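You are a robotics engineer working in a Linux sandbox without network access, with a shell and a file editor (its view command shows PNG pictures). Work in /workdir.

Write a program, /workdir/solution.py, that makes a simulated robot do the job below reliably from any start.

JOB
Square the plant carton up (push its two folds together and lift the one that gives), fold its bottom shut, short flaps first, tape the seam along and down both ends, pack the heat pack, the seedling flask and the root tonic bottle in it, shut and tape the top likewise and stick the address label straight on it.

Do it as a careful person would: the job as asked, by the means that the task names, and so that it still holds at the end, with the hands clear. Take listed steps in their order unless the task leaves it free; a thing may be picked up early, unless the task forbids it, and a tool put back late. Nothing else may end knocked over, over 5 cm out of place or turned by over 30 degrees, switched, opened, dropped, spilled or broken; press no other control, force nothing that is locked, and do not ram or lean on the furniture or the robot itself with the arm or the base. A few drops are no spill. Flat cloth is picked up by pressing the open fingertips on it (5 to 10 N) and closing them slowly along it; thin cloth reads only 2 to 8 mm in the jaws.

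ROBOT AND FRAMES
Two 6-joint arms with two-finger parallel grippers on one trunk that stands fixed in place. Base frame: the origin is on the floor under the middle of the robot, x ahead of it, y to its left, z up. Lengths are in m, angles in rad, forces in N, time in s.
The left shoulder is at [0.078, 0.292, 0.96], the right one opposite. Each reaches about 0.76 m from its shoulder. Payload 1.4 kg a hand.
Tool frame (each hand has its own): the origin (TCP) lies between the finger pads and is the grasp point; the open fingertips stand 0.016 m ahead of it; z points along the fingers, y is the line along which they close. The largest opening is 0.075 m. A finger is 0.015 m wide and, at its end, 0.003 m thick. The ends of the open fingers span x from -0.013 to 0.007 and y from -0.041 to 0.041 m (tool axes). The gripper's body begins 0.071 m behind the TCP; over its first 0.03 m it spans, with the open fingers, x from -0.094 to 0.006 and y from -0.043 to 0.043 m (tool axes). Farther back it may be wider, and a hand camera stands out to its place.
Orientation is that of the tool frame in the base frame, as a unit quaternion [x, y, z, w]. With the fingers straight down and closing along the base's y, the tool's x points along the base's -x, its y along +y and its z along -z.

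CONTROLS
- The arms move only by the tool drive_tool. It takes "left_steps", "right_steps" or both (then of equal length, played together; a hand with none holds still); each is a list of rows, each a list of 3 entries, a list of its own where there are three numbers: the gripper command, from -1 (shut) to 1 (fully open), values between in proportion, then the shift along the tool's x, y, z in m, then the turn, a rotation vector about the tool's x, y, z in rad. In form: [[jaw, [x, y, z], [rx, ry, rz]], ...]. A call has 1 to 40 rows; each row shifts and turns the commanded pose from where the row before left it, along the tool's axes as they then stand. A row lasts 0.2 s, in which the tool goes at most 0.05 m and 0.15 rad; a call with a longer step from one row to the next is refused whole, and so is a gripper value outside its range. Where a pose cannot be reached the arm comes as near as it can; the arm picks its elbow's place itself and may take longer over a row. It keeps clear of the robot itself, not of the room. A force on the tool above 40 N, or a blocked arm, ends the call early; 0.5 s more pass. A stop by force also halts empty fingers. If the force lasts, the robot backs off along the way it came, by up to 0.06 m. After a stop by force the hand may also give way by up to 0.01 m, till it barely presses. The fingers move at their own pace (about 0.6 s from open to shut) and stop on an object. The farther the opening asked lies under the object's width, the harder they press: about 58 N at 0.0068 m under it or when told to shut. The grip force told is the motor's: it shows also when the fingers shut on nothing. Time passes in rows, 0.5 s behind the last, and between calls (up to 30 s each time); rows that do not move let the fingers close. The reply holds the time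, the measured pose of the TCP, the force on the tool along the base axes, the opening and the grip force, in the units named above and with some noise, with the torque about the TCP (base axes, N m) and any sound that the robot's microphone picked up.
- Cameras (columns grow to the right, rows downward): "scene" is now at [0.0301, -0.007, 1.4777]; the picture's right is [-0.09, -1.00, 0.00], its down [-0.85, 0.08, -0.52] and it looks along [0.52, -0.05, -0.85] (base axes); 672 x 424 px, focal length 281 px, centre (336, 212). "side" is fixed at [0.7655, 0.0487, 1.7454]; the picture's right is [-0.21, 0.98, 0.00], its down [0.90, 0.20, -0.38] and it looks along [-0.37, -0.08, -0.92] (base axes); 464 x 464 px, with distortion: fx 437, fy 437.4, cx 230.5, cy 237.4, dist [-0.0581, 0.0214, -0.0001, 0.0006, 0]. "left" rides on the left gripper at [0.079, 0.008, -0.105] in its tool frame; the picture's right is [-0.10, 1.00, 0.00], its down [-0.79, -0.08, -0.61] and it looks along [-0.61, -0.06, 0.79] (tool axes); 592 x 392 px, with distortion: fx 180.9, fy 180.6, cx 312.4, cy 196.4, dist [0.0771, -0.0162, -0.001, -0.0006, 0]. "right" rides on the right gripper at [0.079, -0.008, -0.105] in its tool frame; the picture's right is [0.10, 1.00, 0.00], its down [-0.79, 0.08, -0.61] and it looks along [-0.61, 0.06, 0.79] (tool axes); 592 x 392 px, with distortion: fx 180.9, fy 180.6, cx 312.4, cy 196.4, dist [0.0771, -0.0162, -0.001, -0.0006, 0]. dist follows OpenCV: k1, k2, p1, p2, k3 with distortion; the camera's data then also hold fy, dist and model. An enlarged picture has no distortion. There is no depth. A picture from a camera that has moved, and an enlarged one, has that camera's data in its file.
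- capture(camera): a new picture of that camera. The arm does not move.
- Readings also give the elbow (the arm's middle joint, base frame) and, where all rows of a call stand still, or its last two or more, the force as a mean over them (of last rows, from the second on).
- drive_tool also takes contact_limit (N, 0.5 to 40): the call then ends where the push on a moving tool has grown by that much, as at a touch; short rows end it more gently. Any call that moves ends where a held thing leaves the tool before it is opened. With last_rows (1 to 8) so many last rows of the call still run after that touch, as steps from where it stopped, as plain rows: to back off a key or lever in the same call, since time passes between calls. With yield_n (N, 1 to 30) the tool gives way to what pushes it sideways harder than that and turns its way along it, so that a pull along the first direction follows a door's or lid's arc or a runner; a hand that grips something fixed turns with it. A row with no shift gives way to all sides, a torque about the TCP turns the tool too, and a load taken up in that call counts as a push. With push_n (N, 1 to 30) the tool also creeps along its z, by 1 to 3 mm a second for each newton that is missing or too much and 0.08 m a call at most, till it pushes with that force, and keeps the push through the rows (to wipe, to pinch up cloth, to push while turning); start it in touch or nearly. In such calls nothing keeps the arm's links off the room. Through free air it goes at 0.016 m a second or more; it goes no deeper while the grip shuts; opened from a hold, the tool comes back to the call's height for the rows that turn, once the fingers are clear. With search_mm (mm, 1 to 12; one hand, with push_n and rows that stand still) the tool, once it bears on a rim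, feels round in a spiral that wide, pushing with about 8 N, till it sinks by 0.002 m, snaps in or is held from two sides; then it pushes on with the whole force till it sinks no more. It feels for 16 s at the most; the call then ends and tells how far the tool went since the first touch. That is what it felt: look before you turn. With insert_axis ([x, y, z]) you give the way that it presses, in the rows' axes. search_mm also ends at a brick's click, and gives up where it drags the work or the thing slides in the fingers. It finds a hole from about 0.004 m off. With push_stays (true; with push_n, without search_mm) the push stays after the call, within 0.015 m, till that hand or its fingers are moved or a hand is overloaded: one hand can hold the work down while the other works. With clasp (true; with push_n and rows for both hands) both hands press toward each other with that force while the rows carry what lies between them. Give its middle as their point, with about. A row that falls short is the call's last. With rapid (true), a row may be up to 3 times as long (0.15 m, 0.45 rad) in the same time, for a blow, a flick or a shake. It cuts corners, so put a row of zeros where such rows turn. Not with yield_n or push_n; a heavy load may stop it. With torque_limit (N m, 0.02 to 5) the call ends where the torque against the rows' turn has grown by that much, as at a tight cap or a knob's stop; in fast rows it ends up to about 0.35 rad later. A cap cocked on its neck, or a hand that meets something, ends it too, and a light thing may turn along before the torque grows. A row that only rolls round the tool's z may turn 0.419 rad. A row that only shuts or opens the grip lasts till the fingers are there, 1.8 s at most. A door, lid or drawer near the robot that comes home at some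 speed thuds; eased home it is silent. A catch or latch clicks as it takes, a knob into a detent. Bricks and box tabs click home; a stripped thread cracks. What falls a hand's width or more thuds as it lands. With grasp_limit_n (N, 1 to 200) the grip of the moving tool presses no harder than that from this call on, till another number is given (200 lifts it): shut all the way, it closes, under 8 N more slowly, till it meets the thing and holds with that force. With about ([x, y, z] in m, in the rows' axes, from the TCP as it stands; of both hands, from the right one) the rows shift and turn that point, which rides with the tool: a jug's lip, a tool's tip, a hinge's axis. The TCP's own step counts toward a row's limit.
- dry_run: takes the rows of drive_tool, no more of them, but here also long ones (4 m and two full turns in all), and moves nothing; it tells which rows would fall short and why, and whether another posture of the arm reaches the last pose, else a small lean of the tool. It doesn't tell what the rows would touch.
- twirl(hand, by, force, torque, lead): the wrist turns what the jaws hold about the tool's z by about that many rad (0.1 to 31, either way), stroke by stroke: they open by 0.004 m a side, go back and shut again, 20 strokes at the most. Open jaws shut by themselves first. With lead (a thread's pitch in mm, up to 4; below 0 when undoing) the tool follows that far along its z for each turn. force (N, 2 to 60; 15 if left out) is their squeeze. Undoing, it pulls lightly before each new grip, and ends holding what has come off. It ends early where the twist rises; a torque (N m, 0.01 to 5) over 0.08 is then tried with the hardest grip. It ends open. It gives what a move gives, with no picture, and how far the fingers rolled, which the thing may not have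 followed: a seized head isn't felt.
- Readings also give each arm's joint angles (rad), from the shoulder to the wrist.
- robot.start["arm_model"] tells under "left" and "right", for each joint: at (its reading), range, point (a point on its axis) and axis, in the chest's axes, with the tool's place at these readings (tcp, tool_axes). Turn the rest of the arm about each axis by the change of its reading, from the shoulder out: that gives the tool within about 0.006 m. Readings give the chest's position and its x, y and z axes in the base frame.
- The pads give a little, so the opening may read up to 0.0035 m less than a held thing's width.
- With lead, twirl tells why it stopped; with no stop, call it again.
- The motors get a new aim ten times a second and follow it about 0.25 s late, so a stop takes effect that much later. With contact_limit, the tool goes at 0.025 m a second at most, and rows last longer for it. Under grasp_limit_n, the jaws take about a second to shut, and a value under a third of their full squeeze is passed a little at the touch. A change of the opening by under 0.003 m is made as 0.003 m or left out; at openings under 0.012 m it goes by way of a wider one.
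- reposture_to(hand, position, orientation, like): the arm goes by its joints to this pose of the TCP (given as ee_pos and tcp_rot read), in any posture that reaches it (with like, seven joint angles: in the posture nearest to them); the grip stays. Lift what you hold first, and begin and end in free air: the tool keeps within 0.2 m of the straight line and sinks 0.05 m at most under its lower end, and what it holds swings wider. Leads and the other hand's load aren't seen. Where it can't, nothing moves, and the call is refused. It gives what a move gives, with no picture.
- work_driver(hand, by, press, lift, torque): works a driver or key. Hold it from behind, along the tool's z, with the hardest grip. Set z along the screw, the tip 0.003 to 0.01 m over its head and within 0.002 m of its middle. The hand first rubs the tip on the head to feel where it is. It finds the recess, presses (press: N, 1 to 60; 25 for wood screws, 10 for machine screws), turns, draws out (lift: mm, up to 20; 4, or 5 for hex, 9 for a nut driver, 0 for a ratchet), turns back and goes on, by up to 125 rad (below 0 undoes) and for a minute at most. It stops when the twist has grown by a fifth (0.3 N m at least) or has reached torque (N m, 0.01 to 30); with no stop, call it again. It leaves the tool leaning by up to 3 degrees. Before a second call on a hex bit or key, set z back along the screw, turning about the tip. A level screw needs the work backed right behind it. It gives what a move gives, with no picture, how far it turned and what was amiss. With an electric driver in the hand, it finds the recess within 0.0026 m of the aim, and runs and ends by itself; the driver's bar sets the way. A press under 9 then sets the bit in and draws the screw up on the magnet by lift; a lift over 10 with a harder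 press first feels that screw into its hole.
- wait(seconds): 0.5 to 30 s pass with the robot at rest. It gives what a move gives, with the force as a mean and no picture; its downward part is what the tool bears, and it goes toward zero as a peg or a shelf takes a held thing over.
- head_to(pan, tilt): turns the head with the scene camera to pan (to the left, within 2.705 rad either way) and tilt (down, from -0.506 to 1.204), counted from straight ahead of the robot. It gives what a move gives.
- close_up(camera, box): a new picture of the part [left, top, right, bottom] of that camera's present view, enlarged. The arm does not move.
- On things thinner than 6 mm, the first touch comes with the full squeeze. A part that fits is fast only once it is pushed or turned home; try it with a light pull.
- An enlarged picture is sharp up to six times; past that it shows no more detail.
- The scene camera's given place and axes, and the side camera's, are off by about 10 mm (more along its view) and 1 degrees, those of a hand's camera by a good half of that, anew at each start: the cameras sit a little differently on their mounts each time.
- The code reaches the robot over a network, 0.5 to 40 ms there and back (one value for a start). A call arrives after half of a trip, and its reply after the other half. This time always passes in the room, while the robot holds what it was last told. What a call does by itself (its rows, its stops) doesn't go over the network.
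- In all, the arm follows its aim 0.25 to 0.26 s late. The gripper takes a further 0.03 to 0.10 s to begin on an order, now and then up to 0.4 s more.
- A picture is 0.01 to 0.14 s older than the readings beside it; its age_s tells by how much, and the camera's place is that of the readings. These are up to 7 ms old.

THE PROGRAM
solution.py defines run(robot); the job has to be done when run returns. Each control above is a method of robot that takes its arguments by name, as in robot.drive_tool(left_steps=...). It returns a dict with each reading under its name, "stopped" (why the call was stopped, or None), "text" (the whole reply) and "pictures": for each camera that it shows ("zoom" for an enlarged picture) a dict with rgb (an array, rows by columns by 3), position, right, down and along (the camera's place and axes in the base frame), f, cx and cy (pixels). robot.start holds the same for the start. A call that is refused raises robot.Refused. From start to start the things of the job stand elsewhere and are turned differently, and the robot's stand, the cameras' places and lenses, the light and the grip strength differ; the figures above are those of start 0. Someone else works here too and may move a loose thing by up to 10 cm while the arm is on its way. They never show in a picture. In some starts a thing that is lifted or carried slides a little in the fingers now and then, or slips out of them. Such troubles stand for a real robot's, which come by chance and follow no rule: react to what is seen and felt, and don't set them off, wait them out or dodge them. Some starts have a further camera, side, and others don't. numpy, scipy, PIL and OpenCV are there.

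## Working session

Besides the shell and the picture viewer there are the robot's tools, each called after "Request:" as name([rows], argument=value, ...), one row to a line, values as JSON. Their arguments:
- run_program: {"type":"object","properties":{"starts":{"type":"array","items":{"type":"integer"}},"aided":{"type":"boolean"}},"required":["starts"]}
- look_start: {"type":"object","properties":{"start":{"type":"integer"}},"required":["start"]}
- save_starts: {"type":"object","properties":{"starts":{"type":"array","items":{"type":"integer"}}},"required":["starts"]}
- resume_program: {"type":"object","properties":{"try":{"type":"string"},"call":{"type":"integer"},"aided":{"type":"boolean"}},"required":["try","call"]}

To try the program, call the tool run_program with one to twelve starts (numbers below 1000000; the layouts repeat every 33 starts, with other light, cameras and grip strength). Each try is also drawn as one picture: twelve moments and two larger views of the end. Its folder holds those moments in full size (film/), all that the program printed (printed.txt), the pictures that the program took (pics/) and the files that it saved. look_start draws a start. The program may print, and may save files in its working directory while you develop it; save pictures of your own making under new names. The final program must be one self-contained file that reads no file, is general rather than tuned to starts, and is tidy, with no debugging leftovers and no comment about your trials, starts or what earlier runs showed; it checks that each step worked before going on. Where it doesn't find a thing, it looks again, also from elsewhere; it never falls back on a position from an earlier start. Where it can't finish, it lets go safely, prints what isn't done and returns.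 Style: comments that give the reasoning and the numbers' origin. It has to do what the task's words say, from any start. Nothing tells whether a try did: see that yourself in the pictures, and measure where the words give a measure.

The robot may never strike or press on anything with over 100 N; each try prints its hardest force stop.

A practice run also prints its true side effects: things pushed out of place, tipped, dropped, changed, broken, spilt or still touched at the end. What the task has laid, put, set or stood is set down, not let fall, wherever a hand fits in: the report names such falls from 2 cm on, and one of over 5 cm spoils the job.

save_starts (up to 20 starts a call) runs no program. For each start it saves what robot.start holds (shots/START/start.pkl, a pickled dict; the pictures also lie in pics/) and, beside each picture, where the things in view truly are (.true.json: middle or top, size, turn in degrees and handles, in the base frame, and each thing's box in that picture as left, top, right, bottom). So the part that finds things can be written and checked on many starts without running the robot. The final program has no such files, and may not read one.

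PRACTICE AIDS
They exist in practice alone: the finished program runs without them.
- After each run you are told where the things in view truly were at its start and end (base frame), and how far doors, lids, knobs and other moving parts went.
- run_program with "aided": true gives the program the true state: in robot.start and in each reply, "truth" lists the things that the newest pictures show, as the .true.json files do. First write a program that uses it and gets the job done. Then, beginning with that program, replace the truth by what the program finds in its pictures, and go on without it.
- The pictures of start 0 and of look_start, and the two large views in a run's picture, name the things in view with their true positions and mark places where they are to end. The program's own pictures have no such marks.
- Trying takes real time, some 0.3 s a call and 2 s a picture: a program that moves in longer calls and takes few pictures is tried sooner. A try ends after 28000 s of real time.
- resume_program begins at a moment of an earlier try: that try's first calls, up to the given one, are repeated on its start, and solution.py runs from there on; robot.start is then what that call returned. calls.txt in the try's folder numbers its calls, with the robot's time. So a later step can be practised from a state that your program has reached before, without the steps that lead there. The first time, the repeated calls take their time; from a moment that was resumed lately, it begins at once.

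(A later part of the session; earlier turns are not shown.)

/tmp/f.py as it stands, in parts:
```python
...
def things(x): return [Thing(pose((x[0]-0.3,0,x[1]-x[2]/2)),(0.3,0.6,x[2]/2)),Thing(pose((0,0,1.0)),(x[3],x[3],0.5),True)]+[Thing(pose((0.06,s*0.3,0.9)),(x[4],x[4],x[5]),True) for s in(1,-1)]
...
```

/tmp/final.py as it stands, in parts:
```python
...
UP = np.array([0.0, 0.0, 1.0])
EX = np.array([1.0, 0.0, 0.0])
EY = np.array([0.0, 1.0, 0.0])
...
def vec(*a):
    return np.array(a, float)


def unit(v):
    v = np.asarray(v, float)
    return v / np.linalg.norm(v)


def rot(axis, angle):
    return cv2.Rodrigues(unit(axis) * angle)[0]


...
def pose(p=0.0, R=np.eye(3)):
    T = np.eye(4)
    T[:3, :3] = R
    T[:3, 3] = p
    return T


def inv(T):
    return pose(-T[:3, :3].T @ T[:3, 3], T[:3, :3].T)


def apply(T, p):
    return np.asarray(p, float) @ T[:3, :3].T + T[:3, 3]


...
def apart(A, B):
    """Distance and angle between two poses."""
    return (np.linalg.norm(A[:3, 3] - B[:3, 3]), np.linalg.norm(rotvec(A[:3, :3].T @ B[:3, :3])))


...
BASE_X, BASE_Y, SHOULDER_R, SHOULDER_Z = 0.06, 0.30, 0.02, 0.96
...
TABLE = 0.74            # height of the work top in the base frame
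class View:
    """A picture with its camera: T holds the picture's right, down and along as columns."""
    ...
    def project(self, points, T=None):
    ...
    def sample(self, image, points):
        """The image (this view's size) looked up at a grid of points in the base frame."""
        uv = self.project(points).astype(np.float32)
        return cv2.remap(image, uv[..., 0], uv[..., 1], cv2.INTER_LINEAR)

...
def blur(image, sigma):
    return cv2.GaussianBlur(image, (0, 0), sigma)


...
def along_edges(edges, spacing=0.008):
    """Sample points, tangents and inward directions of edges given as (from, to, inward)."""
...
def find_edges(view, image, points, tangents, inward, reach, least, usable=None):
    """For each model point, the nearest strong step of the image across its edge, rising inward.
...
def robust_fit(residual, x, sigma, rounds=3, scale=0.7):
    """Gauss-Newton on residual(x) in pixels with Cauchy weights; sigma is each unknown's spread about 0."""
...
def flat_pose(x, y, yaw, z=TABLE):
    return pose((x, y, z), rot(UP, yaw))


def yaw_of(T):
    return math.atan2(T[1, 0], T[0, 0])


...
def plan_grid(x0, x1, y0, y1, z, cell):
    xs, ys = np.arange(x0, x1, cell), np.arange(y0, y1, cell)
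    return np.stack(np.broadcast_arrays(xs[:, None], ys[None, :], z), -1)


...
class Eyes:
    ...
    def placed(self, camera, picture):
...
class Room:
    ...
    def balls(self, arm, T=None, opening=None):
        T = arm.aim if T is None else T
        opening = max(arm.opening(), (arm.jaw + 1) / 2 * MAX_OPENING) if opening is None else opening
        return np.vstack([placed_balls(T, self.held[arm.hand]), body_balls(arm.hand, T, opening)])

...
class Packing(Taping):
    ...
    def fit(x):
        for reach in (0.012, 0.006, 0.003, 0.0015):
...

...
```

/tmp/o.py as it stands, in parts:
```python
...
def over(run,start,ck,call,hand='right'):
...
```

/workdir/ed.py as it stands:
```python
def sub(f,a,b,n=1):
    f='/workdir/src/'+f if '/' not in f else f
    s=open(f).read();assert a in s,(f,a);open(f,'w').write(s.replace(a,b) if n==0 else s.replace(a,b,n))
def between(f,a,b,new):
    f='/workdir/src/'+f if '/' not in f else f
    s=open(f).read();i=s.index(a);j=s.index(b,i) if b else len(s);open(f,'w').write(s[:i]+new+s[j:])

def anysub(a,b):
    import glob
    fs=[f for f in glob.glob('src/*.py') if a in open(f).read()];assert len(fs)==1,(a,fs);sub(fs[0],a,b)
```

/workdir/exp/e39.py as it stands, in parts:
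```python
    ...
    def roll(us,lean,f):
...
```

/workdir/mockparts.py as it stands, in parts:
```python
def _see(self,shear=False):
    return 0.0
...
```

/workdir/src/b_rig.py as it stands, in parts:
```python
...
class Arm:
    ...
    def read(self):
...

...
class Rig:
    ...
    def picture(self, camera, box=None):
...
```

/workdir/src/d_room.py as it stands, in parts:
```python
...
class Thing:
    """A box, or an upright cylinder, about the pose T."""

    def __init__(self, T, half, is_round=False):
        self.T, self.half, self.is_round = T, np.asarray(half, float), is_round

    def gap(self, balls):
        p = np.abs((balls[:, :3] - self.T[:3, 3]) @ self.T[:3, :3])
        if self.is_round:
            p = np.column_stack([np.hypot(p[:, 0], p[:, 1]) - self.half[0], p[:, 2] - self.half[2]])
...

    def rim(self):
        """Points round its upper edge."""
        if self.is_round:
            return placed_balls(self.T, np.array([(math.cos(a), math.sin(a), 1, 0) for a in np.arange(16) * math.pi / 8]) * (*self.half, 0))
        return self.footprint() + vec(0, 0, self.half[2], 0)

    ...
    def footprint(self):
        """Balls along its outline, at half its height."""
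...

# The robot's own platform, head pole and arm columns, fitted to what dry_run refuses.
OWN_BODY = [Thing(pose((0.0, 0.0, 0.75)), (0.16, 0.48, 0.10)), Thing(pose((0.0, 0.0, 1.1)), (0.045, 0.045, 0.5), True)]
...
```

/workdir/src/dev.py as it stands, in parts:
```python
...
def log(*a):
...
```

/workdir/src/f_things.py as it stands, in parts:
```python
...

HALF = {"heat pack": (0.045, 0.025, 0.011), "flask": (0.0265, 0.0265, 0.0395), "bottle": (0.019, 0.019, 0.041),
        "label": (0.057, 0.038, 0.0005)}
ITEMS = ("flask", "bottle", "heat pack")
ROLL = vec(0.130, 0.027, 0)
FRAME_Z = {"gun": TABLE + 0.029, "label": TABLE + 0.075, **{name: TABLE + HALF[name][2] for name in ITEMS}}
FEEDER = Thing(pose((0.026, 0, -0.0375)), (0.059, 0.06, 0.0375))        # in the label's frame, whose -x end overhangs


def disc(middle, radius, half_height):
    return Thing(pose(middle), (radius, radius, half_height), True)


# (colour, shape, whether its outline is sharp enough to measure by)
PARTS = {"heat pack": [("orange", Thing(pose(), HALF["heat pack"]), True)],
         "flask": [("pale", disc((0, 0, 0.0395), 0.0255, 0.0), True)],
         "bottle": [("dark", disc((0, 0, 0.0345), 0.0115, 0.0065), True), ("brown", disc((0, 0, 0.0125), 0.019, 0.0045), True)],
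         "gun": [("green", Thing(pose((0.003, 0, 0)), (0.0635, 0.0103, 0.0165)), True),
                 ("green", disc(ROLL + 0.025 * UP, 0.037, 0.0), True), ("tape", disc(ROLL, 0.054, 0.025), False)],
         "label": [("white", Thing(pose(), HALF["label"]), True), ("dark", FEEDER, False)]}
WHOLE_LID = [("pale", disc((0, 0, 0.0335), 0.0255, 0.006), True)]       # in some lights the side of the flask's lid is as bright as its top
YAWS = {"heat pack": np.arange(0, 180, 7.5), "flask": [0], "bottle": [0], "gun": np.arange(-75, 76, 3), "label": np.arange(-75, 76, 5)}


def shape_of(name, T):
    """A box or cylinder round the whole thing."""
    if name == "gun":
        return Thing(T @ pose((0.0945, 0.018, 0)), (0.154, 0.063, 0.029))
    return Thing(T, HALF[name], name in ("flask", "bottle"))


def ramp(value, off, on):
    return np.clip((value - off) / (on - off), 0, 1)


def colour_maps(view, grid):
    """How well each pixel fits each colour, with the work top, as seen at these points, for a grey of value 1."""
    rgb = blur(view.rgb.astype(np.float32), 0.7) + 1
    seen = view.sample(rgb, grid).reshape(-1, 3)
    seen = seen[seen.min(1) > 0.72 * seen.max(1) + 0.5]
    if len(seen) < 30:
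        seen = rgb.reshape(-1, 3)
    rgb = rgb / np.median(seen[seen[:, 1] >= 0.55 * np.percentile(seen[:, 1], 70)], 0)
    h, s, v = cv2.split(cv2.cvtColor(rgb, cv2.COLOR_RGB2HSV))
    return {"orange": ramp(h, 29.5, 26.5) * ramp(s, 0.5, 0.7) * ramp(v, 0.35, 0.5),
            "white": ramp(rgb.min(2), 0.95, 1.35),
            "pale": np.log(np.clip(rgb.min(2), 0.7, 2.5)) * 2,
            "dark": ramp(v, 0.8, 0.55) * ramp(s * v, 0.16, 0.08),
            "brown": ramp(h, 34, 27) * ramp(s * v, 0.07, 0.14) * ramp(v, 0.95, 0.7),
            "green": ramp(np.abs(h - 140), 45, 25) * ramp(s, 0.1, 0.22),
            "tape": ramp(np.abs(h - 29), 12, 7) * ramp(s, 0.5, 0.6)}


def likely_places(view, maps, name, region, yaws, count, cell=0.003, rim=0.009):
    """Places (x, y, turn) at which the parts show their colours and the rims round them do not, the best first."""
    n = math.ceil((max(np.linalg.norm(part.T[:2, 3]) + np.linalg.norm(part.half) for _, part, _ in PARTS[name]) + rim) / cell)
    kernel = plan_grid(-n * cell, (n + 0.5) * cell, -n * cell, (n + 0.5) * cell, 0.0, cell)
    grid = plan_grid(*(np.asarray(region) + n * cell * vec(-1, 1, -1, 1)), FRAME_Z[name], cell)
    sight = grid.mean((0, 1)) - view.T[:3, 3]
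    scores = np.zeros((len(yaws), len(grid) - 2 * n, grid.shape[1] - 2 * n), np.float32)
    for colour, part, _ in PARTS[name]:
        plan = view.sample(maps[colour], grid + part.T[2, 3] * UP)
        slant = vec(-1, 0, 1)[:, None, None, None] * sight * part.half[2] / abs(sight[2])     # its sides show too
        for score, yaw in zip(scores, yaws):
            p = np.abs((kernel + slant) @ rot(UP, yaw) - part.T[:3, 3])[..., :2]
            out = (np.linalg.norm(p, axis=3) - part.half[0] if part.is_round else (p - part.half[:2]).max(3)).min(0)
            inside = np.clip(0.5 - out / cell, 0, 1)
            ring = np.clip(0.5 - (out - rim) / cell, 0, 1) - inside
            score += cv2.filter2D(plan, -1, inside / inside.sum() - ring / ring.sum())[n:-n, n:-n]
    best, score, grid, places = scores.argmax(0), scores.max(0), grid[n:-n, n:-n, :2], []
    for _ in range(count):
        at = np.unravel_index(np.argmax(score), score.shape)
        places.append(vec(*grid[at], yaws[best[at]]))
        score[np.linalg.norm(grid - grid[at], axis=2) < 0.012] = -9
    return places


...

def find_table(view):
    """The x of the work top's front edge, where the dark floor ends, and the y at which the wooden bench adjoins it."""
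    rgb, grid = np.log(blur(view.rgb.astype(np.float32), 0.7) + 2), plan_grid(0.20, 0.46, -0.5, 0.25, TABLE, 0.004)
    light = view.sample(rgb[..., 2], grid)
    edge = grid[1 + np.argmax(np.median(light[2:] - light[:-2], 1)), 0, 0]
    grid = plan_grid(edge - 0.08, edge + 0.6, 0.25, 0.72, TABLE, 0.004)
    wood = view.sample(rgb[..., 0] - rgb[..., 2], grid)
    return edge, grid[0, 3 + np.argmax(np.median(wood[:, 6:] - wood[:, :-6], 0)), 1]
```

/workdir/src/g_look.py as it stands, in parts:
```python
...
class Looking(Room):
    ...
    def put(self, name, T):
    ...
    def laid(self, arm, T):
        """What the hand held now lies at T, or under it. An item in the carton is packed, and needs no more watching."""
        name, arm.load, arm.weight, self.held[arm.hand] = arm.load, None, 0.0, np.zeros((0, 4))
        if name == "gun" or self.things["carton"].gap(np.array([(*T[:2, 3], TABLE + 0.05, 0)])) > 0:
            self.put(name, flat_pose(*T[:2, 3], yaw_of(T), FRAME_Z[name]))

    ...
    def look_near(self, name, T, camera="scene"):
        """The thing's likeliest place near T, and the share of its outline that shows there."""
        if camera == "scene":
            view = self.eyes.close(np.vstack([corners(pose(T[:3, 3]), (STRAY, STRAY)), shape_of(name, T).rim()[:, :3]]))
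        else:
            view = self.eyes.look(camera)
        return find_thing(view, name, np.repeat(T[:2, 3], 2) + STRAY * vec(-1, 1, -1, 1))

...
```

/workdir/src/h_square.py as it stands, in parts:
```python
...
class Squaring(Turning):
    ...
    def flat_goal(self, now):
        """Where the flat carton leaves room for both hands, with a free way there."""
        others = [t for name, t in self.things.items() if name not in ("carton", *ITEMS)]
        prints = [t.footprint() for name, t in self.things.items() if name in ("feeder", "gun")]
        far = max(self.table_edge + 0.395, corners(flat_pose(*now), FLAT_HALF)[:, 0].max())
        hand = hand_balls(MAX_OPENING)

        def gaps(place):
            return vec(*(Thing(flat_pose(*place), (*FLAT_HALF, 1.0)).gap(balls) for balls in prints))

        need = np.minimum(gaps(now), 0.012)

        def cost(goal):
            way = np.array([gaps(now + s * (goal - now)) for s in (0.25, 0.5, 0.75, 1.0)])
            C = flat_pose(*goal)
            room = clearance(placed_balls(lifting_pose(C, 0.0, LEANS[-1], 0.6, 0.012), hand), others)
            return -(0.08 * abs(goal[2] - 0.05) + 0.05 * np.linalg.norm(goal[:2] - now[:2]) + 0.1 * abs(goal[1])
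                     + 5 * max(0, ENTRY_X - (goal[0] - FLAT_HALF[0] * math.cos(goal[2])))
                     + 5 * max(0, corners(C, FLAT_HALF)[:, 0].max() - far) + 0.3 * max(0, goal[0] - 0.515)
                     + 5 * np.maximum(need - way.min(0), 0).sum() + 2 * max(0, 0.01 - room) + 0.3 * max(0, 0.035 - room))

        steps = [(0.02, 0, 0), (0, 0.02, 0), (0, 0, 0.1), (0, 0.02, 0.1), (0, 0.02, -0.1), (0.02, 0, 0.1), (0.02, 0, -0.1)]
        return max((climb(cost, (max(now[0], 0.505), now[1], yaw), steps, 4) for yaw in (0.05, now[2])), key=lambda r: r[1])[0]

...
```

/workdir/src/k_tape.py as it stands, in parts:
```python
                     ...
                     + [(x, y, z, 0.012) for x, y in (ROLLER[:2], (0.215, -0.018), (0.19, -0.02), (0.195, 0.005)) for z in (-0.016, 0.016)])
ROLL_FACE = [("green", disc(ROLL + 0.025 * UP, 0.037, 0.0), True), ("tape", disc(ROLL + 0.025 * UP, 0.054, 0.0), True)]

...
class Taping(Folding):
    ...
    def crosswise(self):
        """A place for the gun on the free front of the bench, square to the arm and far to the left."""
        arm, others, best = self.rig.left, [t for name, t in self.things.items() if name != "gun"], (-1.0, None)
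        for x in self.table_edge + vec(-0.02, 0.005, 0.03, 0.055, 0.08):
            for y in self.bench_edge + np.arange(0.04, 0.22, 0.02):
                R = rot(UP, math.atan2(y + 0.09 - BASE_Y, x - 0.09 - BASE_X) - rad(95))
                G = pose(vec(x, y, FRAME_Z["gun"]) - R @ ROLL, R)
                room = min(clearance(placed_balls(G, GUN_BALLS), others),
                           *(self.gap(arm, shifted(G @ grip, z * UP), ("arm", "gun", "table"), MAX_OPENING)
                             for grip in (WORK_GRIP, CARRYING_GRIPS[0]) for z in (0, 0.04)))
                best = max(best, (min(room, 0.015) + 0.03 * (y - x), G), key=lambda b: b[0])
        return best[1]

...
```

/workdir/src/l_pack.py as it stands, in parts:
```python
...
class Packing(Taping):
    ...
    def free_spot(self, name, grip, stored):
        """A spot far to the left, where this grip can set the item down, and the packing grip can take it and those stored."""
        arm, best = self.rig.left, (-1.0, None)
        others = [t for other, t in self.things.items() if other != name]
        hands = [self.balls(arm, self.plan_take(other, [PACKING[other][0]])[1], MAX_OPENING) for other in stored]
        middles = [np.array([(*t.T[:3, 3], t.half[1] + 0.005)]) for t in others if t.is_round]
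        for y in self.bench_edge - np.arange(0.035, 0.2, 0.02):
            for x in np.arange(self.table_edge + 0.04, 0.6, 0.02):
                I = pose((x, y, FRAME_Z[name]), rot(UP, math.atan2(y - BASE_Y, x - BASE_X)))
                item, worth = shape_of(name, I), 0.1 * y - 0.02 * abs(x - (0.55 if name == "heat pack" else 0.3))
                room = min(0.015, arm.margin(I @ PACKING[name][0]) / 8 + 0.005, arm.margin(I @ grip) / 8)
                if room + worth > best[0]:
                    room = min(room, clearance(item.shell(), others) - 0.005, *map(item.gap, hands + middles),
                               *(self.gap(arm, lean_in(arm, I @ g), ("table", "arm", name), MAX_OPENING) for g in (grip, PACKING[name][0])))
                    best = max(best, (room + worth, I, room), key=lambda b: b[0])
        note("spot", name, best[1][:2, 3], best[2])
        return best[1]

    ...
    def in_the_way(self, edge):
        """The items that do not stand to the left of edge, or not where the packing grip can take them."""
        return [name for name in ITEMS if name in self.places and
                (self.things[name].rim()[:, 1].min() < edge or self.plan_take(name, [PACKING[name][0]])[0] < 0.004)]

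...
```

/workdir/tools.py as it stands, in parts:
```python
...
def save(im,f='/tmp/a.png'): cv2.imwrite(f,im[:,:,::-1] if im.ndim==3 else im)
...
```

```bash
cd /workdir && python3 - <<'E'
exec(open('ed.py').read())
between('src/d_room.py','    def rim(self):','# The robot\'s own platform','''    def points(self, levels=(1, -1), fineness=1):
        """Points round it, at these shares of its half height."""
        if self.is_round:
            ring = [(math.cos(a), math.sin(a)) for a in np.arange(20) * math.pi / 10]
        else:
            s = np.linspace(-1, 1, fineness + 1)
            ring = [(a, b) for a in s for b in s if 1 in (abs(a), abs(b))]
        return apply(self.T, np.array([(a, b, z) for z in levels for a, b in ring]) * self.half)

    def shell(self, levels=(1, 0, -1), fineness=4):
        """The same as balls."""
        return np.pad(self.points(levels, fineness), ((0, 0), (0, 1)))


''')
anysub('"""A box, or an upright cylinder, about the pose T."""','"""A box, or a cylinder along z, about the pose T."""')
anysub('prints = [t.footprint() for','prints = [t.shell([0], 8) for')
anysub('shape_of(name, T).rim()[:, :3]','shape_of(name, T).points()')
anysub('self.things[name].rim()[:, 1].min()','self.things[name].points()[:, 1].min()')
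between('src/f_things.py','HALF = {','def shape_of','''HALF = {"heat pack": (0.045, 0.025, 0.011), "flask": (0.0265, 0.0265, 0.0395), "bottle": (0.019, 0.019, 0.041),
        "label": (0.057, 0.038, 0.0005)}
ITEMS = ("flask", "bottle", "heat pack")
ROLL = vec(0.130, 0.027, 0)
FEEDER = Thing(pose((0.026, 0, -0.0375)), (0.059, 0.06, 0.0375))        # in the label's frame, whose -x end overhangs
# Each thing's frame over a level one on the work top: as it should stand, and as an item lies that has fallen over.
STANCE = {"gun": pose(0.029 * UP), "label": pose(0.075 * UP), **{name: pose(HALF[name][2] * UP) for name in ITEMS}}
FALLEN = {name: pose(HALF[name][1] * UP, rot(EX if name == "heat pack" else EY, math.pi / 2)) for name in ITEMS}


def disc(middle, radius, half_height):
    return Thing(pose(middle), (radius, radius, half_height), True)


def silhouette(view, T, part):
    """The corners of the outline that this convex part shows."""
    points = part.points()
    return points[cv2.convexHull(view.project(apply(T, points)).astype(np.float32), returnPoints=False).ravel()]


def band(view, T, part):
    """The outline of what shows of a cylinder's side."""
    facing = math.atan2(*apply(inv(T @ part.T), view.T[:3, 3] + 0.2 * UP)[1::-1])
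    return apply(part.T, np.array([(math.cos(a), math.sin(a), z) for z in (1, -1) for a in facing + z * np.linspace(-1, 1, 7)]) * part.half)


# (colour, shape, its outline if that is sharp enough to measure by)
PARTS = {"heat pack": [("orange", Thing(pose(), HALF["heat pack"]), silhouette)],
         "flask": [("pale", disc((0, 0, 0.0395), 0.0255, 0.0), silhouette)],
         "bottle": [("dark", disc((0, 0, 0.0345), 0.0115, 0.0065), silhouette), ("brown", disc((0, 0, 0.0125), 0.019, 0.0045), silhouette)],
         "gun": [("green", Thing(pose((0.003, 0, 0)), (0.0635, 0.0103, 0.0165)), silhouette),
                 ("green", disc(ROLL + 0.025 * UP, 0.037, 0.0), silhouette), ("tape", disc(ROLL, 0.054, 0.025), None)],
         "label": [("white", Thing(pose(), HALF["label"]), silhouette), ("dark", FEEDER, None)]}
LID = disc((0, 0, 0.0335), 0.0255, 0.006)
FALLEN_PARTS = {"heat pack": PARTS["heat pack"],
                "flask": [("pale", LID, band), ("leaf", disc((0, 0, -0.003), 0.012, 0.014), None)],
                "bottle": [PARTS["bottle"][0], ("brown", disc((0, 0, -0.01), 0.019, 0.031), silhouette)]}
YAWS = {"heat pack": np.arange(0, 180, 7.5), "flask": [0], "bottle": [0], "gun": np.arange(-75, 76, 3), "label": np.arange(-75, 76, 5)}


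def has_fallen(T):
    return T[2, 2] < 0.5


''')
between('src/f_things.py','def likely_places','def find_table','''def likely_places(view, maps, parts, stance, region, yaws, count, cell=0.003, rim=0.009):
    """Places (x, y, turn) at which the parts show their colours and the rims round them do not, the best first."""
    shapes = [apply(stance, part.points()) for _, part, _ in parts]
    n = math.ceil((max(np.linalg.norm(p[:, :2], axis=1).max() + np.ptp(p[:, 2]) / 3 for p in shapes) + rim) / cell)
    kernel = plan_grid(-n * cell, (n + 0.5) * cell, -n * cell, (n + 0.5) * cell, 0.0, cell)
    grid = plan_grid(*(np.asarray(region) + n * cell * vec(-1, 1, -1, 1)), TABLE, cell)
    sight = grid.mean((0, 1)) - view.T[:3, 3]
    scores = np.zeros((len(yaws), len(grid) - 2 * n, grid.shape[1] - 2 * n), np.float32)
    for (colour, _, _), points in zip(parts, shapes):
        height = points[:, 2].mean()
        plan = view.sample(maps[colour], grid + height * UP)
        for score, yaw in zip(scores, yaws):
            shadow = points @ rot(UP, yaw).T - np.outer(points[:, 2] - height, sight / sight[2])       # as seen on that level
            compass = np.array([(math.cos(a), math.sin(a), 0) for a in yaw + np.arange(16) * math.pi / 8]).T
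            out = (kernel @ compass - (shadow @ compass).max(0)).max(2)
            inside = np.clip(0.5 - out / cell, 0, 1)
            ring = np.clip(0.5 - (out - rim) / cell, 0, 1) - inside
            score += cv2.filter2D(plan, -1, inside / inside.sum() - ring / ring.sum())[n:-n, n:-n]
    best, score, grid, places = scores.argmax(0), scores.max(0), grid[n:-n, n:-n, :2], []
    for _ in range(count):
        at = np.unravel_index(np.argmax(score), score.shape)
        places.append((vec(*grid[at], yaws[best[at]]), score[at]))
        score[np.linalg.norm(grid - grid[at], axis=2) < 0.012] = -9
    return places


def fit_parts(view, maps, parts, placed, spread):
    """Adjust x, with this spread, until the parts at placed(x) fit the picture.

    Returns the pose and the share of the outline that the picture bears out.
    """
    x = np.zeros(len(spread))
    for reach in (0.006, 0.003, 0.0015):
        T, seen = placed(x), []
        scale = view.f[0] / np.linalg.norm(T[:3, 3] - view.T[:3, 3])
        for colour, part, outline in parts:
            if outline:
                ring = outline(view, T, part)
                points, tangents, inward = along_edges([(a, b, unit(part.T[:3, 3] - (a + b) / 2)) for a, b in zip(ring, np.roll(ring, 1, 0))
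                                                        if np.linalg.norm(a - b) > 0.002], 0.003)
                ok, found, normal = find_edges(view, blur(maps[colour], 0.7), apply(T, points), tangents @ T[:3, :3].T,
                                               inward @ T[:3, :3].T, max(1.5, reach * scale), 0.2)
                seen.append((points, found, normal, ok))
        points, found, normal, ok = map(np.concatenate, zip(*seen))
        x = robust_fit(lambda x: np.sum((view.project(apply(placed(x), points)) - found) * normal, 1)[ok],
                       x, spread, scale=max(0.5, reach * scale / 3))
    return placed(x), ok.mean()


def find_thing(view, name, region, fallen=False):
    """The pose of this thing within the region (x from, to, y from, to), and the share of its outline seen."""
    maps, fits = colour_maps(view, plan_grid(*(np.asarray(region) + vec(-1, 1, -1, 1) * 0.03), TABLE, 0.005)), []
    if fallen:
        looks, stance, yaws = [FALLEN_PARTS[name]], FALLEN[name], np.arange(0, 360, 10)
    else:       # in some lights the side of the flask's lid is as bright as its top
        looks, stance, yaws = [PARTS[name]] + [[("pale", LID, silhouette)]] * (name == "flask"), STANCE[name], YAWS[name]
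    for place, score in likely_places(view, maps, looks[0], stance, region, np.radians(yaws), 3):
        fits.append((*max((fit_parts(view, maps, parts, lambda x: flat_pose(*(place + x)) @ stance, (0.01, 0.01, 0.15))
                         for parts in looks), key=lambda fit: fit[1]), score))
    return max(fits, key=lambda fit: fit[1] + 0.1 * (fit is fits[0]))


''')
anysub('''            "tape": ramp(''','''            "leaf": ramp(np.abs(h - 110), 50, 30) * ramp(s, 0.1, 0.2) * ramp(v, 1.2, 1.0),
            "tape": ramp(''')
anysub('ROLL_FACE = [("green", disc(ROLL + 0.025 * UP, 0.037, 0.0), True), ("tape", disc(ROLL + 0.025 * UP, 0.054, 0.0), True)]','ROLL_FACE = [("green", disc(ROLL + 0.025 * UP, 0.037, 0.0), silhouette), ("tape", disc(ROLL + 0.025 * UP, 0.054, 0.0), silhouette)]')
anysub('self.put(name, flat_pose(*T[:2, 3], yaw_of(T), FRAME_Z[name]))','self.put(name, flat_pose(*T[:2, 3], yaw_of(T)) @ STANCE[name])')
anysub('G = pose(vec(x, y, FRAME_Z["gun"]) - R @ ROLL, R)','G = pose(vec(x, y, TABLE) - R @ ROLL, R) @ STANCE["gun"]')
anysub('I = pose((x, y, FRAME_Z[name]), rot(UP, math.atan2(y - BASE_Y, x - BASE_X)))','I = flat_pose(x, y, math.atan2(y - BASE_Y, x - BASE_X)) @ STANCE[name]')
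E
cat > /tmp/t3.py <<'E'
exec(open('tools.py').read())
import random,time
random.seed(1)
fs=sorted(glob.glob('runs/1[01][0-9]_*/v_*.pkl'));random.shuffle(fs)
n=0;t0=time.time();import collections
dd=collections.defaultdict(list)
for f in fs[:260]:
    vd,name,region,r,pl,t=pickle.load(open(f,'rb'))
    v=View.__new__(View);v.__dict__.update(vd)
    T,s,sc=find_thing(v,name,region)
    d=apart(T,r[0])[0]
    if max(s,r[1])>0.55:
        dd[name].append((s-r[1],d))
        if d>0.003 or abs(s-r[1])>0.08: print(f[5:],name,'old %.2f new %.2f d %.4f'%(r[1],s,d), 'known %.3f %.3f'%(apart(pl,r[0])[0],apart(pl,T)[0]) if pl is not None else '')
for k,x in dd.items(): print(k,len(x),np.mean(x,0),np.median(x,0))
print(time.time()-t0)
E
python3 /tmp/t3.py
```

```text
101_start77/v_104_flas.pkl flask old 0.88 new 0.96 d 0.0008 known 0.001 0.002
101_start74/v_146_gun.pkl gun old 0.26 new 0.59 d 0.0102 known 0.004 0.014
101_start67/v_128_flas.pkl flask old 0.23 new 0.70 d 0.0899 known 0.089 0.001
114_start177/v_375_gun.pkl gun old 0.76 new 0.69 d 0.0059 known 0.003 0.004
101_start74/v_111_gun.pkl gun old 0.56 new 0.57 d 0.0065 known 0.016 0.013
101_start69/v_095_flas.pkl flask old 0.60 new 0.74 d 0.0075 known 0.010 0.011
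101_start72/v_120_flas.pkl flask old 0.75 new 1.00 d 0.0043 known 0.006 0.002
114_start190/v_546_heat.pkl heat pack old 0.59 new 0.69 d 0.0159 known 0.012 0.007
bottle 12 [0. 0.] [0. 0.]
heat pack 29 [0.0033 0.0006] [0. 0.]
flask 46 [0.0219 0.0023] [0. 0.]
gun 30 [0.0107 0.0008] [0. 0.]
label 9 [-0.0009  0.    ] [0. 0.]
133.18865251541138
```

```bash
cd /workdir && cat > /tmp/t4.py <<'E'
exec(open('tools.py').read())
import random,time,collections
D=pickle.load(open('lying.pkl','rb'))
ims=[];seen=set()
for run,start,name,call,cam,vd,t in D:
    v=View.__new__(View);v.__dict__.update(vd)
    c=np.array(t['centre']);u=v.project(c);d=apply(inv(v.T),c)[2];r=v.f[0]*0.075/d
    key=(run,start,cam,int(np.log2(r)*3.0))
    if key in seen or r<25 or (u<r*0.5).any() or (u>v.size-r*0.5).any(): continue
    seen.add(key)
    reg=np.repeat(c[:2]+(0.03,-0.02),2)+0.12*vec(-1,1,-1,1)
    U,su,scu=find_thing(v,name,reg);F,sf,scf=find_thing(v,name,reg,True)
    print(start,call,cam[0],name,'r%d'%r,'up %.2f/%.2f d%.3f'%(su,scu,np.linalg.norm(U[:2,3]-c[:2])),' fallen %.2f/%.2f'%(sf,scf),(F[:2,3]-c[:2]).round(3))
    im=v.rgb.copy()
    k=190/(2*r);im=cv2.resize(cv2.getRectSubPix(v.rgb,(int(2*r),int(2*r)),tuple(map(float,u))),(190,190),interpolation=cv2.INTER_CUBIC)
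    for col,part,ol in FALLEN_PARTS[name]:
        P=(v.project(apply(F,(ol or silhouette)(v,F,part)))-u)*k+95
        cv2.polylines(im,[np.round(P).astype(np.int32)],True,(0,255,255),1)
    cv2.putText(im,'%d %d %s %.2f'%(start,call,cam[:1],sf),(2,12),0,0.4,(255,255,0));ims.append(im)
ims=ims[:24]
while len(ims)%6: ims.append(ims[0]*0)
save(np.vstack([np.hstack(ims[i:i+6]) for i in range(0,len(ims),6)]))
E
python3 /tmp/t4.py
```

```text
159 137 s flask r50 up 0.47/0.36 d0.099  fallen 0.50/0.62 [0.077 0.096]
159 144 s flask r63 up 0.48/0.26 d0.018  fallen 0.43/0.34 [ 0.006 -0.003]
159 147 s flask r127 up 0.20/0.25 d0.017  fallen 0.37/0.48 [0.078 0.097]
159 150 l flask r49 up 0.40/0.24 d0.131  fallen 0.57/0.66 [0.086 0.098]
159 160 s flask r66 up 0.23/0.25 d0.018  fallen 0.53/0.49 [0.079 0.096]
163 532 s flask r67 up 0.20/0.35 d0.055  fallen 0.93/0.59 [-0.058  0.041]
163 540 s flask r63 up 0.22/0.33 d0.041  fallen 0.77/0.60 [-0.006 -0.002]
163 542 s flask r102 up 0.15/0.33 d0.047  fallen 0.83/0.62 [-0.002  0.004]
163 545 l flask r39 up 0.41/0.27 d0.031  fallen 0.33/0.37 [0.001 0.004]
186 629 s flask r111 up 0.24/0.40 d0.045  fallen 0.83/0.72 [-0.006  0.002]
186 630 s flask r100 up 0.39/0.33 d0.041  fallen 0.87/0.71 [-0.005  0.003]
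186 632 l flask r41 up 0.52/0.23 d0.131  fallen 0.53/0.47 [-0.009  0.001]
186 635 l flask r39 up 0.53/0.27 d0.015  fallen 0.53/0.55 [-0.006  0.004]
186 640 s flask r63 up 0.52/0.33 d0.040  fallen 0.87/0.68 [-0.005  0.003]
186 642 s flask r66 up 0.50/0.34 d0.038  fallen 0.80/0.71 [-0.005  0.003]
177 280 s bottle r70 up 0.35/0.44 d0.029  fallen 0.88/1.09 [ 0.009 -0.   ]
177 283 s bottle r108 up 0.31/0.46 d0.030  fallen 0.82/1.09 [ 0.009 -0.   ]
177 286 s bottle r59 up 0.36/0.47 d0.029  fallen 0.92/1.01 [ 0.009 -0.   ]
147 768 l bottle r49 up 0.31/0.36 d0.090  fallen 0.16/0.30 [ 0.023 -0.143]
147 771 l bottle r51 up 0.30/0.37 d0.106  fallen 0.19/0.31 [ 0.092 -0.113]
190 558 s heat pack r48 up 0.51/0.72 d0.019  fallen 0.83/0.79 [-0.005 -0.001]
190 568 s heat pack r105 up 0.46/0.56 d0.016  fallen 0.84/0.81 [-0.005 -0.002]
190 571 l heat pack r63 up 0.74/0.73 d0.012  fallen 0.91/0.81 [-0.007  0.002]
190 582 l heat pack r66 up 0.43/0.44 d0.036  fallen 0.97/0.72 [-0.004  0.003]
190 589 s heat pack r56 up 0.49/0.72 d0.019  fallen 0.83/0.80 [-0.005 -0.002]
```

View /tmp/a.png

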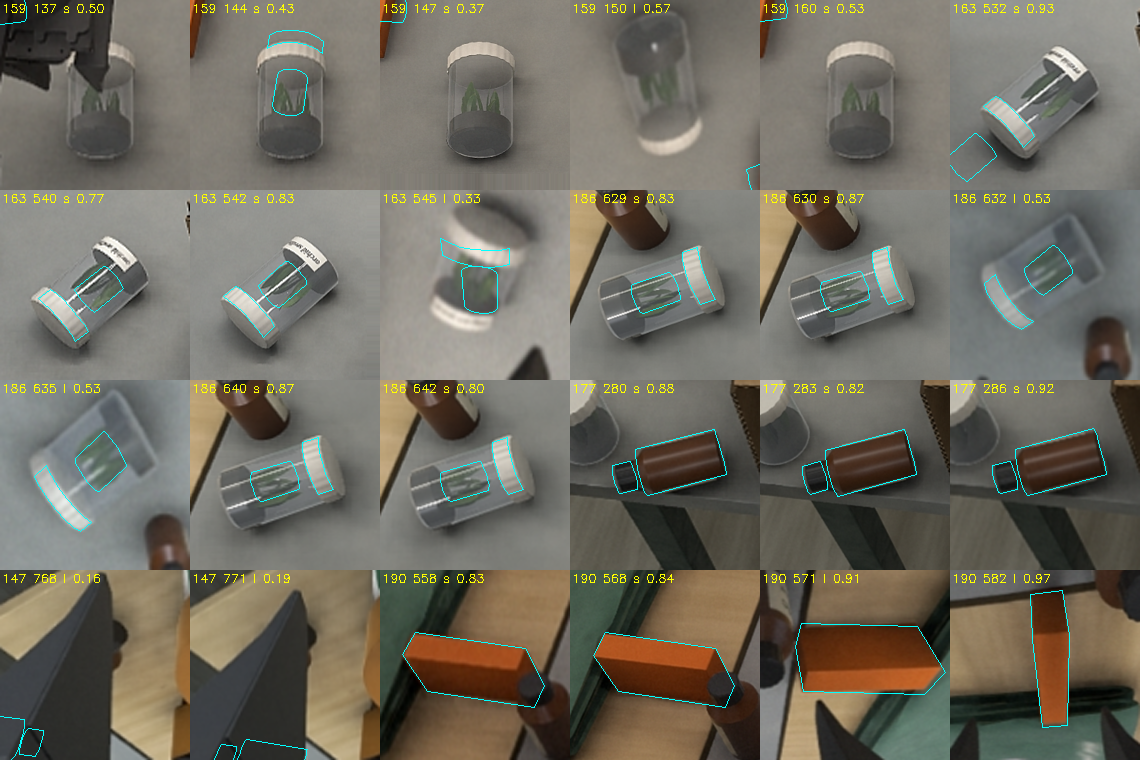

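```bash
cd /workdir && cat > /tmp/t5.py <<'E'
exec(open('tools.py').read())
D=pickle.load(open('lying.pkl','rb'))
rows=[]
for run,start,name,call,cam,vd,t in D:
    if (start,call) in ((159,147),(163,542),(186,629)) and start not in [r[0] for r in rows]:
        v=View.__new__(View);v.__dict__.update(vd)
        c=np.array(t['centre']);u=v.project(c);d=apply(inv(v.T),c)[2];r=v.f[0]*0.07/d
        if r<90: continue
        grid=plan_grid(c[0]-0.15,c[0]+0.15,c[1]-0.15,c[1]+0.15,TABLE,0.005)
        rgb = blur(v.rgb.astype(np.float32), 0.7) + 1
        seen = v.sample(rgb, grid).reshape(-1, 3);seen = seen[seen.min(1) > 0.72 * seen.max(1) + 0.5]
        rgb = rgb / np.median(seen[seen[:, 1] >= 0.55 * np.percentile(seen[:, 1], 70)], 0)
        h,s,vv=cv2.split(cv2.cvtColor(rgb, cv2.COLOR_RGB2HSV))
        crop=lambda im: cv2.resize(cv2.getRectSubPix(im.astype(np.float32),(int(2*r),int(2*r)),tuple(map(float,u))),(230,230))
        g=np.log(rgb[...,1])-np.log(np.maximum(rgb[...,0],rgb[...,2]))
        G=crop(g);m=G>0.06
        print(start,'leaf px',m.mean(),'h',np.percentile(crop(h)[m],[10,50,90]),'s',np.percentile(crop(s)[m],[10,50,90]),'v',np.percentile(crop(vv)[m],[10,50,90]))
        m2=(g>0.06);m2[int(max(0,u[1]-r)):int(u[1]+r),int(max(0,u[0]-r)):int(u[0]+r)]=0
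        if m2.sum()>50: print('   others h',np.percentile(h[m2],[10,50,90]),'s',np.percentile(s[m2],[10,50,90]),'v',np.percentile(vv[m2],[10,50,90]))
        M=colour_maps(v,grid)
        gray=lambda a: np.repeat(np.clip(a*255,0,255)[...,None],3,2)
        rows.append((start,np.hstack([crop(v.rgb),gray(crop(M['leaf'])),gray(G*5),gray(crop(M['pale'])*0.5+0.4)]).astype(np.uint8)))
save(np.vstack([r[1] for r in rows]))
E
python3 /tmp/t5.py
```

```text
159 leaf px 0.01735349716446125 h [104.8256 111.8737 124.1686] s [0.0838 0.1303 0.1658] v [0.6468 0.7383 0.8025]
   others h [144.044  152.1828 154.3626] s [0.2254 0.2541 0.2853] v [0.3609 0.8453 0.892 ]
163 leaf px 0.019073724007561438 h [ 99.5941 114.3475 132.1907] s [0.0819 0.1111 0.168 ] v [0.6599 0.7215 0.8567]
   others h [112.1474 138.6457 153.1625] s [0.0895 0.2214 0.3212] v [0.1877 0.3114 0.8124]
186 leaf px 0.018260869565217393 h [102.5471 119.6446 136.2553] s [0.081  0.1112 0.1748] v [0.6821 0.7582 0.8275]
   others h [141.301  152.2218 153.962 ] s [0.1876 0.2585 0.2833] v [0.386  0.9035 0.9769]
```

View /tmp/a.png

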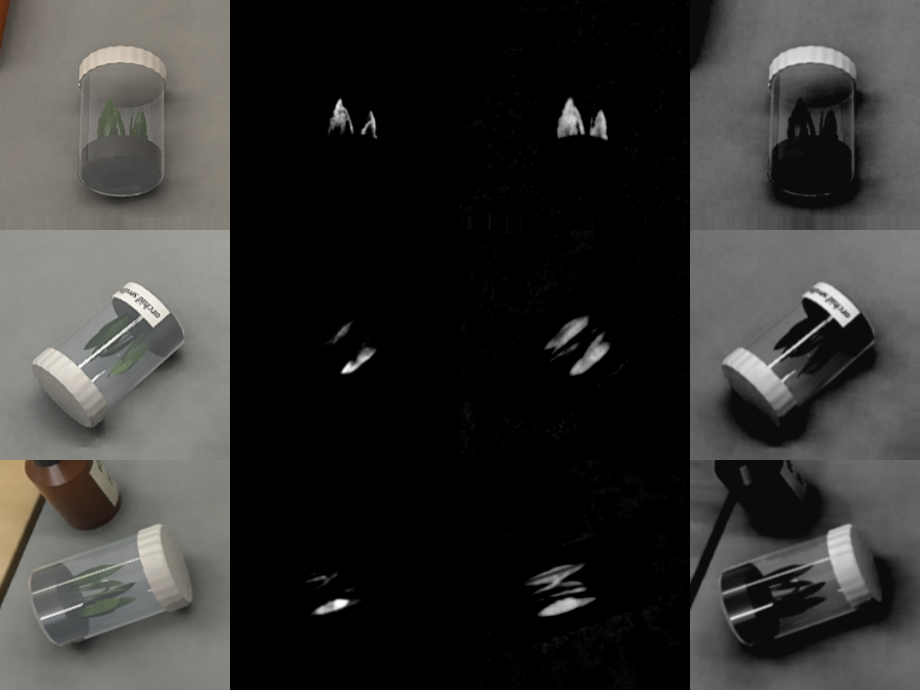

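```bash
cd /workdir && python3 - <<'E'
exec(open('ed.py').read())
between('src/f_things.py','def likely_places','    best, score, grid, places =','''def likely_places(view, maps, parts, stance, region, yaws, count):
    """Places (x, y, turn) at which the parts show their colours and the 9 mm round them do not, the best first."""
    cell, shapes = 0.003, [apply(stance, part.points()) for _, part, _ in parts]
    n = math.ceil(max(np.linalg.norm(p[:, :2], axis=1).max() + np.ptp(p[:, 2]) / 3 for p in shapes) / cell) + 3
    grid = plan_grid(*(np.asarray(region) + n * cell * vec(-1, 1, -1, 1)), TABLE, cell)
    middle, scores = grid.mean((0, 1)), np.zeros((len(yaws), len(grid) - 2 * n, grid.shape[1] - 2 * n), np.float32)
    sight = (middle - view.T[:3, 3]) / (TABLE - view.T[2, 3])
    for (colour, part, outline), points in zip(parts, shapes):
        height = points[:, 2].mean()
        plan = view.sample(maps[colour], grid + height * UP)
        for score, yaw in zip(scores, yaws):
            T = flat_pose(*middle[:2], yaw) @ stance
            ring = apply(T, (outline or silhouette)(view, T, part)) - middle
            ring -= np.outer(ring[:, 2] - height, sight)       # as it appears on the part's own level, drawn three times as fine
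            inside = cv2.fillPoly(np.zeros((6 * n + 3,) * 2), [np.rint(3 * (ring[:, 1::-1] / cell + n) + 1).astype(np.int32)], 1)
            rim = cv2.dilate(inside, cv2.getStructuringElement(cv2.MORPH_ELLIPSE, (19, 19))) - inside
            kernel = 9 * cv2.resize(inside / inside.sum() - rim / rim.sum(), (2 * n + 1,) * 2, interpolation=cv2.INTER_AREA)
            score += cv2.filter2D(plan, -1, kernel)[n:-n, n:-n]
''')
anysub('''ramp(np.abs(h - 110), 50, 30) * ramp(s, 0.1, 0.2) * ramp(v, 1.2, 1.0),''','''2 * ramp(np.abs(h - 112), 32, 22) * ramp(s, 0.035, 0.08) * ramp(v, 1.1, 0.95),     # sparse, so they count twice''')
anysub('disc((0, 0, -0.003), 0.012, 0.014)','disc((0, 0, -0.004), 0.014, 0.012)')
E
python3 /tmp/t4.py | grep flask
```

```text
159 137 s flask r50 up 0.47/0.36 d0.099  fallen 0.63/0.75 [0.067 0.085]
159 144 s flask r63 up 0.48/0.19 d0.019  fallen 0.53/1.34 [-0.006 -0.005]
159 147 s flask r127 up 0.25/0.22 d0.100  fallen 0.60/0.71 [0.085 0.088]
159 150 l flask r49 up 0.40/0.24 d0.131  fallen 0.53/1.25 [-0.005 -0.006]
159 160 s flask r66 up 0.23/0.25 d0.018  fallen 0.53/1.32 [-0.006 -0.005]
163 532 s flask r67 up 0.20/0.35 d0.055  fallen 0.80/1.34 [-0.001  0.005]
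163 540 s flask r63 up 0.22/0.33 d0.041  fallen 0.77/1.43 [-0.001  0.004]
163 542 s flask r102 up 0.33/0.25 d0.031  fallen 0.80/1.46 [-0.001  0.005]
163 545 l flask r39 up 0.41/0.27 d0.031  fallen 0.47/1.54 [-0.005  0.007]
186 629 s flask r111 up 0.24/0.40 d0.045  fallen 0.83/1.46 [-0.004  0.003]
186 630 s flask r100 up 0.39/0.33 d0.041  fallen 0.87/1.42 [-0.004  0.003]
186 632 l flask r41 up 0.52/0.24 d0.131  fallen 0.53/1.38 [-0.009  0.001]
186 635 l flask r39 up 0.47/0.27 d0.015  fallen 0.53/1.56 [-0.006  0.004]
186 640 s flask r63 up 0.52/0.33 d0.040  fallen 0.80/1.22 [-0.005  0.003]
186 642 s flask r66 up 0.50/0.34 d0.038  fallen 0.80/1.28 [-0.005  0.003]
```

```bash
cd /workdir && python3 - <<'E'
exec(open('ed.py').read())
anysub('''    for place, score in likely_places(view, maps, looks[0], stance, region, np.radians(yaws), 3):''','''    for place, score in likely_places(view, maps, looks[0], stance, region, np.radians(yaws), 1 if fallen else 3):''')
E
cat > /tmp/t3.py <<'E'
exec(open('tools.py').read())
import random,time,collections
random.seed(2)
N={'heat pack':'heat pack','flask':'seedling flask','bottle':'root tonic bottle'}
fs=sorted(f for f in glob.glob('runs/1[012][0-9]_*/v_*.pkl') if f[-8:-4] in('heat','flas','bott'));random.shuffle(fs)
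dd=collections.defaultdict(list);t0=time.time()
for f in fs[:330]:
    vd,name,region,r,pl,t=pickle.load(open(f,'rb'))
    v=View.__new__(View);v.__dict__.update(vd)
    tr=t.get(N[name],{})
    if tr.get('tilt',0)>20 or any(k in f for k in('114_start159','117_start163','118_start186','114_start190','114_start177','112_start147')): continue
    F,s,sc=find_thing(v,name,region,True)
    cam='h' if v.f[0]<200 else 's'
    near=np.linalg.norm(F[:2,3]-tr['centre'][:2])<0.05 if tr else False
    dd[name,cam,bool(near)].append((s,sc,r[1]))
for k,x in sorted(dd.items()):
    x=np.array(x);i=np.argsort(-(x[:,0]*x[:,1]))[:6]
    print(k,len(x),' '.join('%.2f/%.2f(%.2f)'%tuple(y) for y in x[i]))
print(time.time()-t0)
E
python3 /tmp/t3.py
```

```text
('bottle', 'h', True) 17 0.48/0.92(0.87) 0.47/0.92(0.86) 0.43/0.96(0.82) 0.38/1.02(0.80) 0.43/0.89(0.82) 0.41/0.92(0.77)
('bottle', 's', False) 32 0.60/1.17(0.36) 0.62/1.12(0.38) 0.62/1.11(0.38) 0.58/1.17(0.40) 0.59/1.09(0.38) 0.60/1.05(0.45)
('flask', 'h', False) 21 0.50/1.20(1.00) 0.60/0.74(1.00) 0.67/0.56(0.53) 0.47/0.71(0.97) 0.53/0.62(1.00) 0.53/0.61(1.00)
('flask', 'h', True) 14 0.47/0.59(0.80) 0.47/0.55(1.00) 0.53/0.47(0.75) 0.43/0.44(0.70) 0.17/0.65(1.00) 0.13/0.41(0.75)
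('flask', 's', False) 41 0.63/0.95(0.70) 0.67/0.89(0.70) 0.70/0.84(0.72) 0.57/0.88(0.72) 0.50/0.99(0.33) 0.47/0.83(0.60)
('flask', 's', True) 1 0.37/0.62(0.53)
('heat pack', 'h', False) 2 0.28/0.44(0.96) 0.26/0.40(0.94)
('heat pack', 'h', True) 23 0.64/0.53(0.67) 0.62/0.52(0.79) 0.60/0.52(0.74) 0.65/0.46(0.84) 0.57/0.49(0.72) 0.56/0.47(0.92)
('heat pack', 's', False) 27 0.35/0.48(0.39) 0.32/0.48(0.38) 0.33/0.33(0.38) 0.44/0.23(0.29) 0.44/0.22(0.24) 0.34/0.25(0.38)
('heat pack', 's', True) 17 0.44/0.51(0.75) 0.43/0.51(0.75) 0.43/0.51(0.75) 0.43/0.51(0.75) 0.43/0.51(0.75) 0.51/0.37(0.50)
55.95116400718689
```

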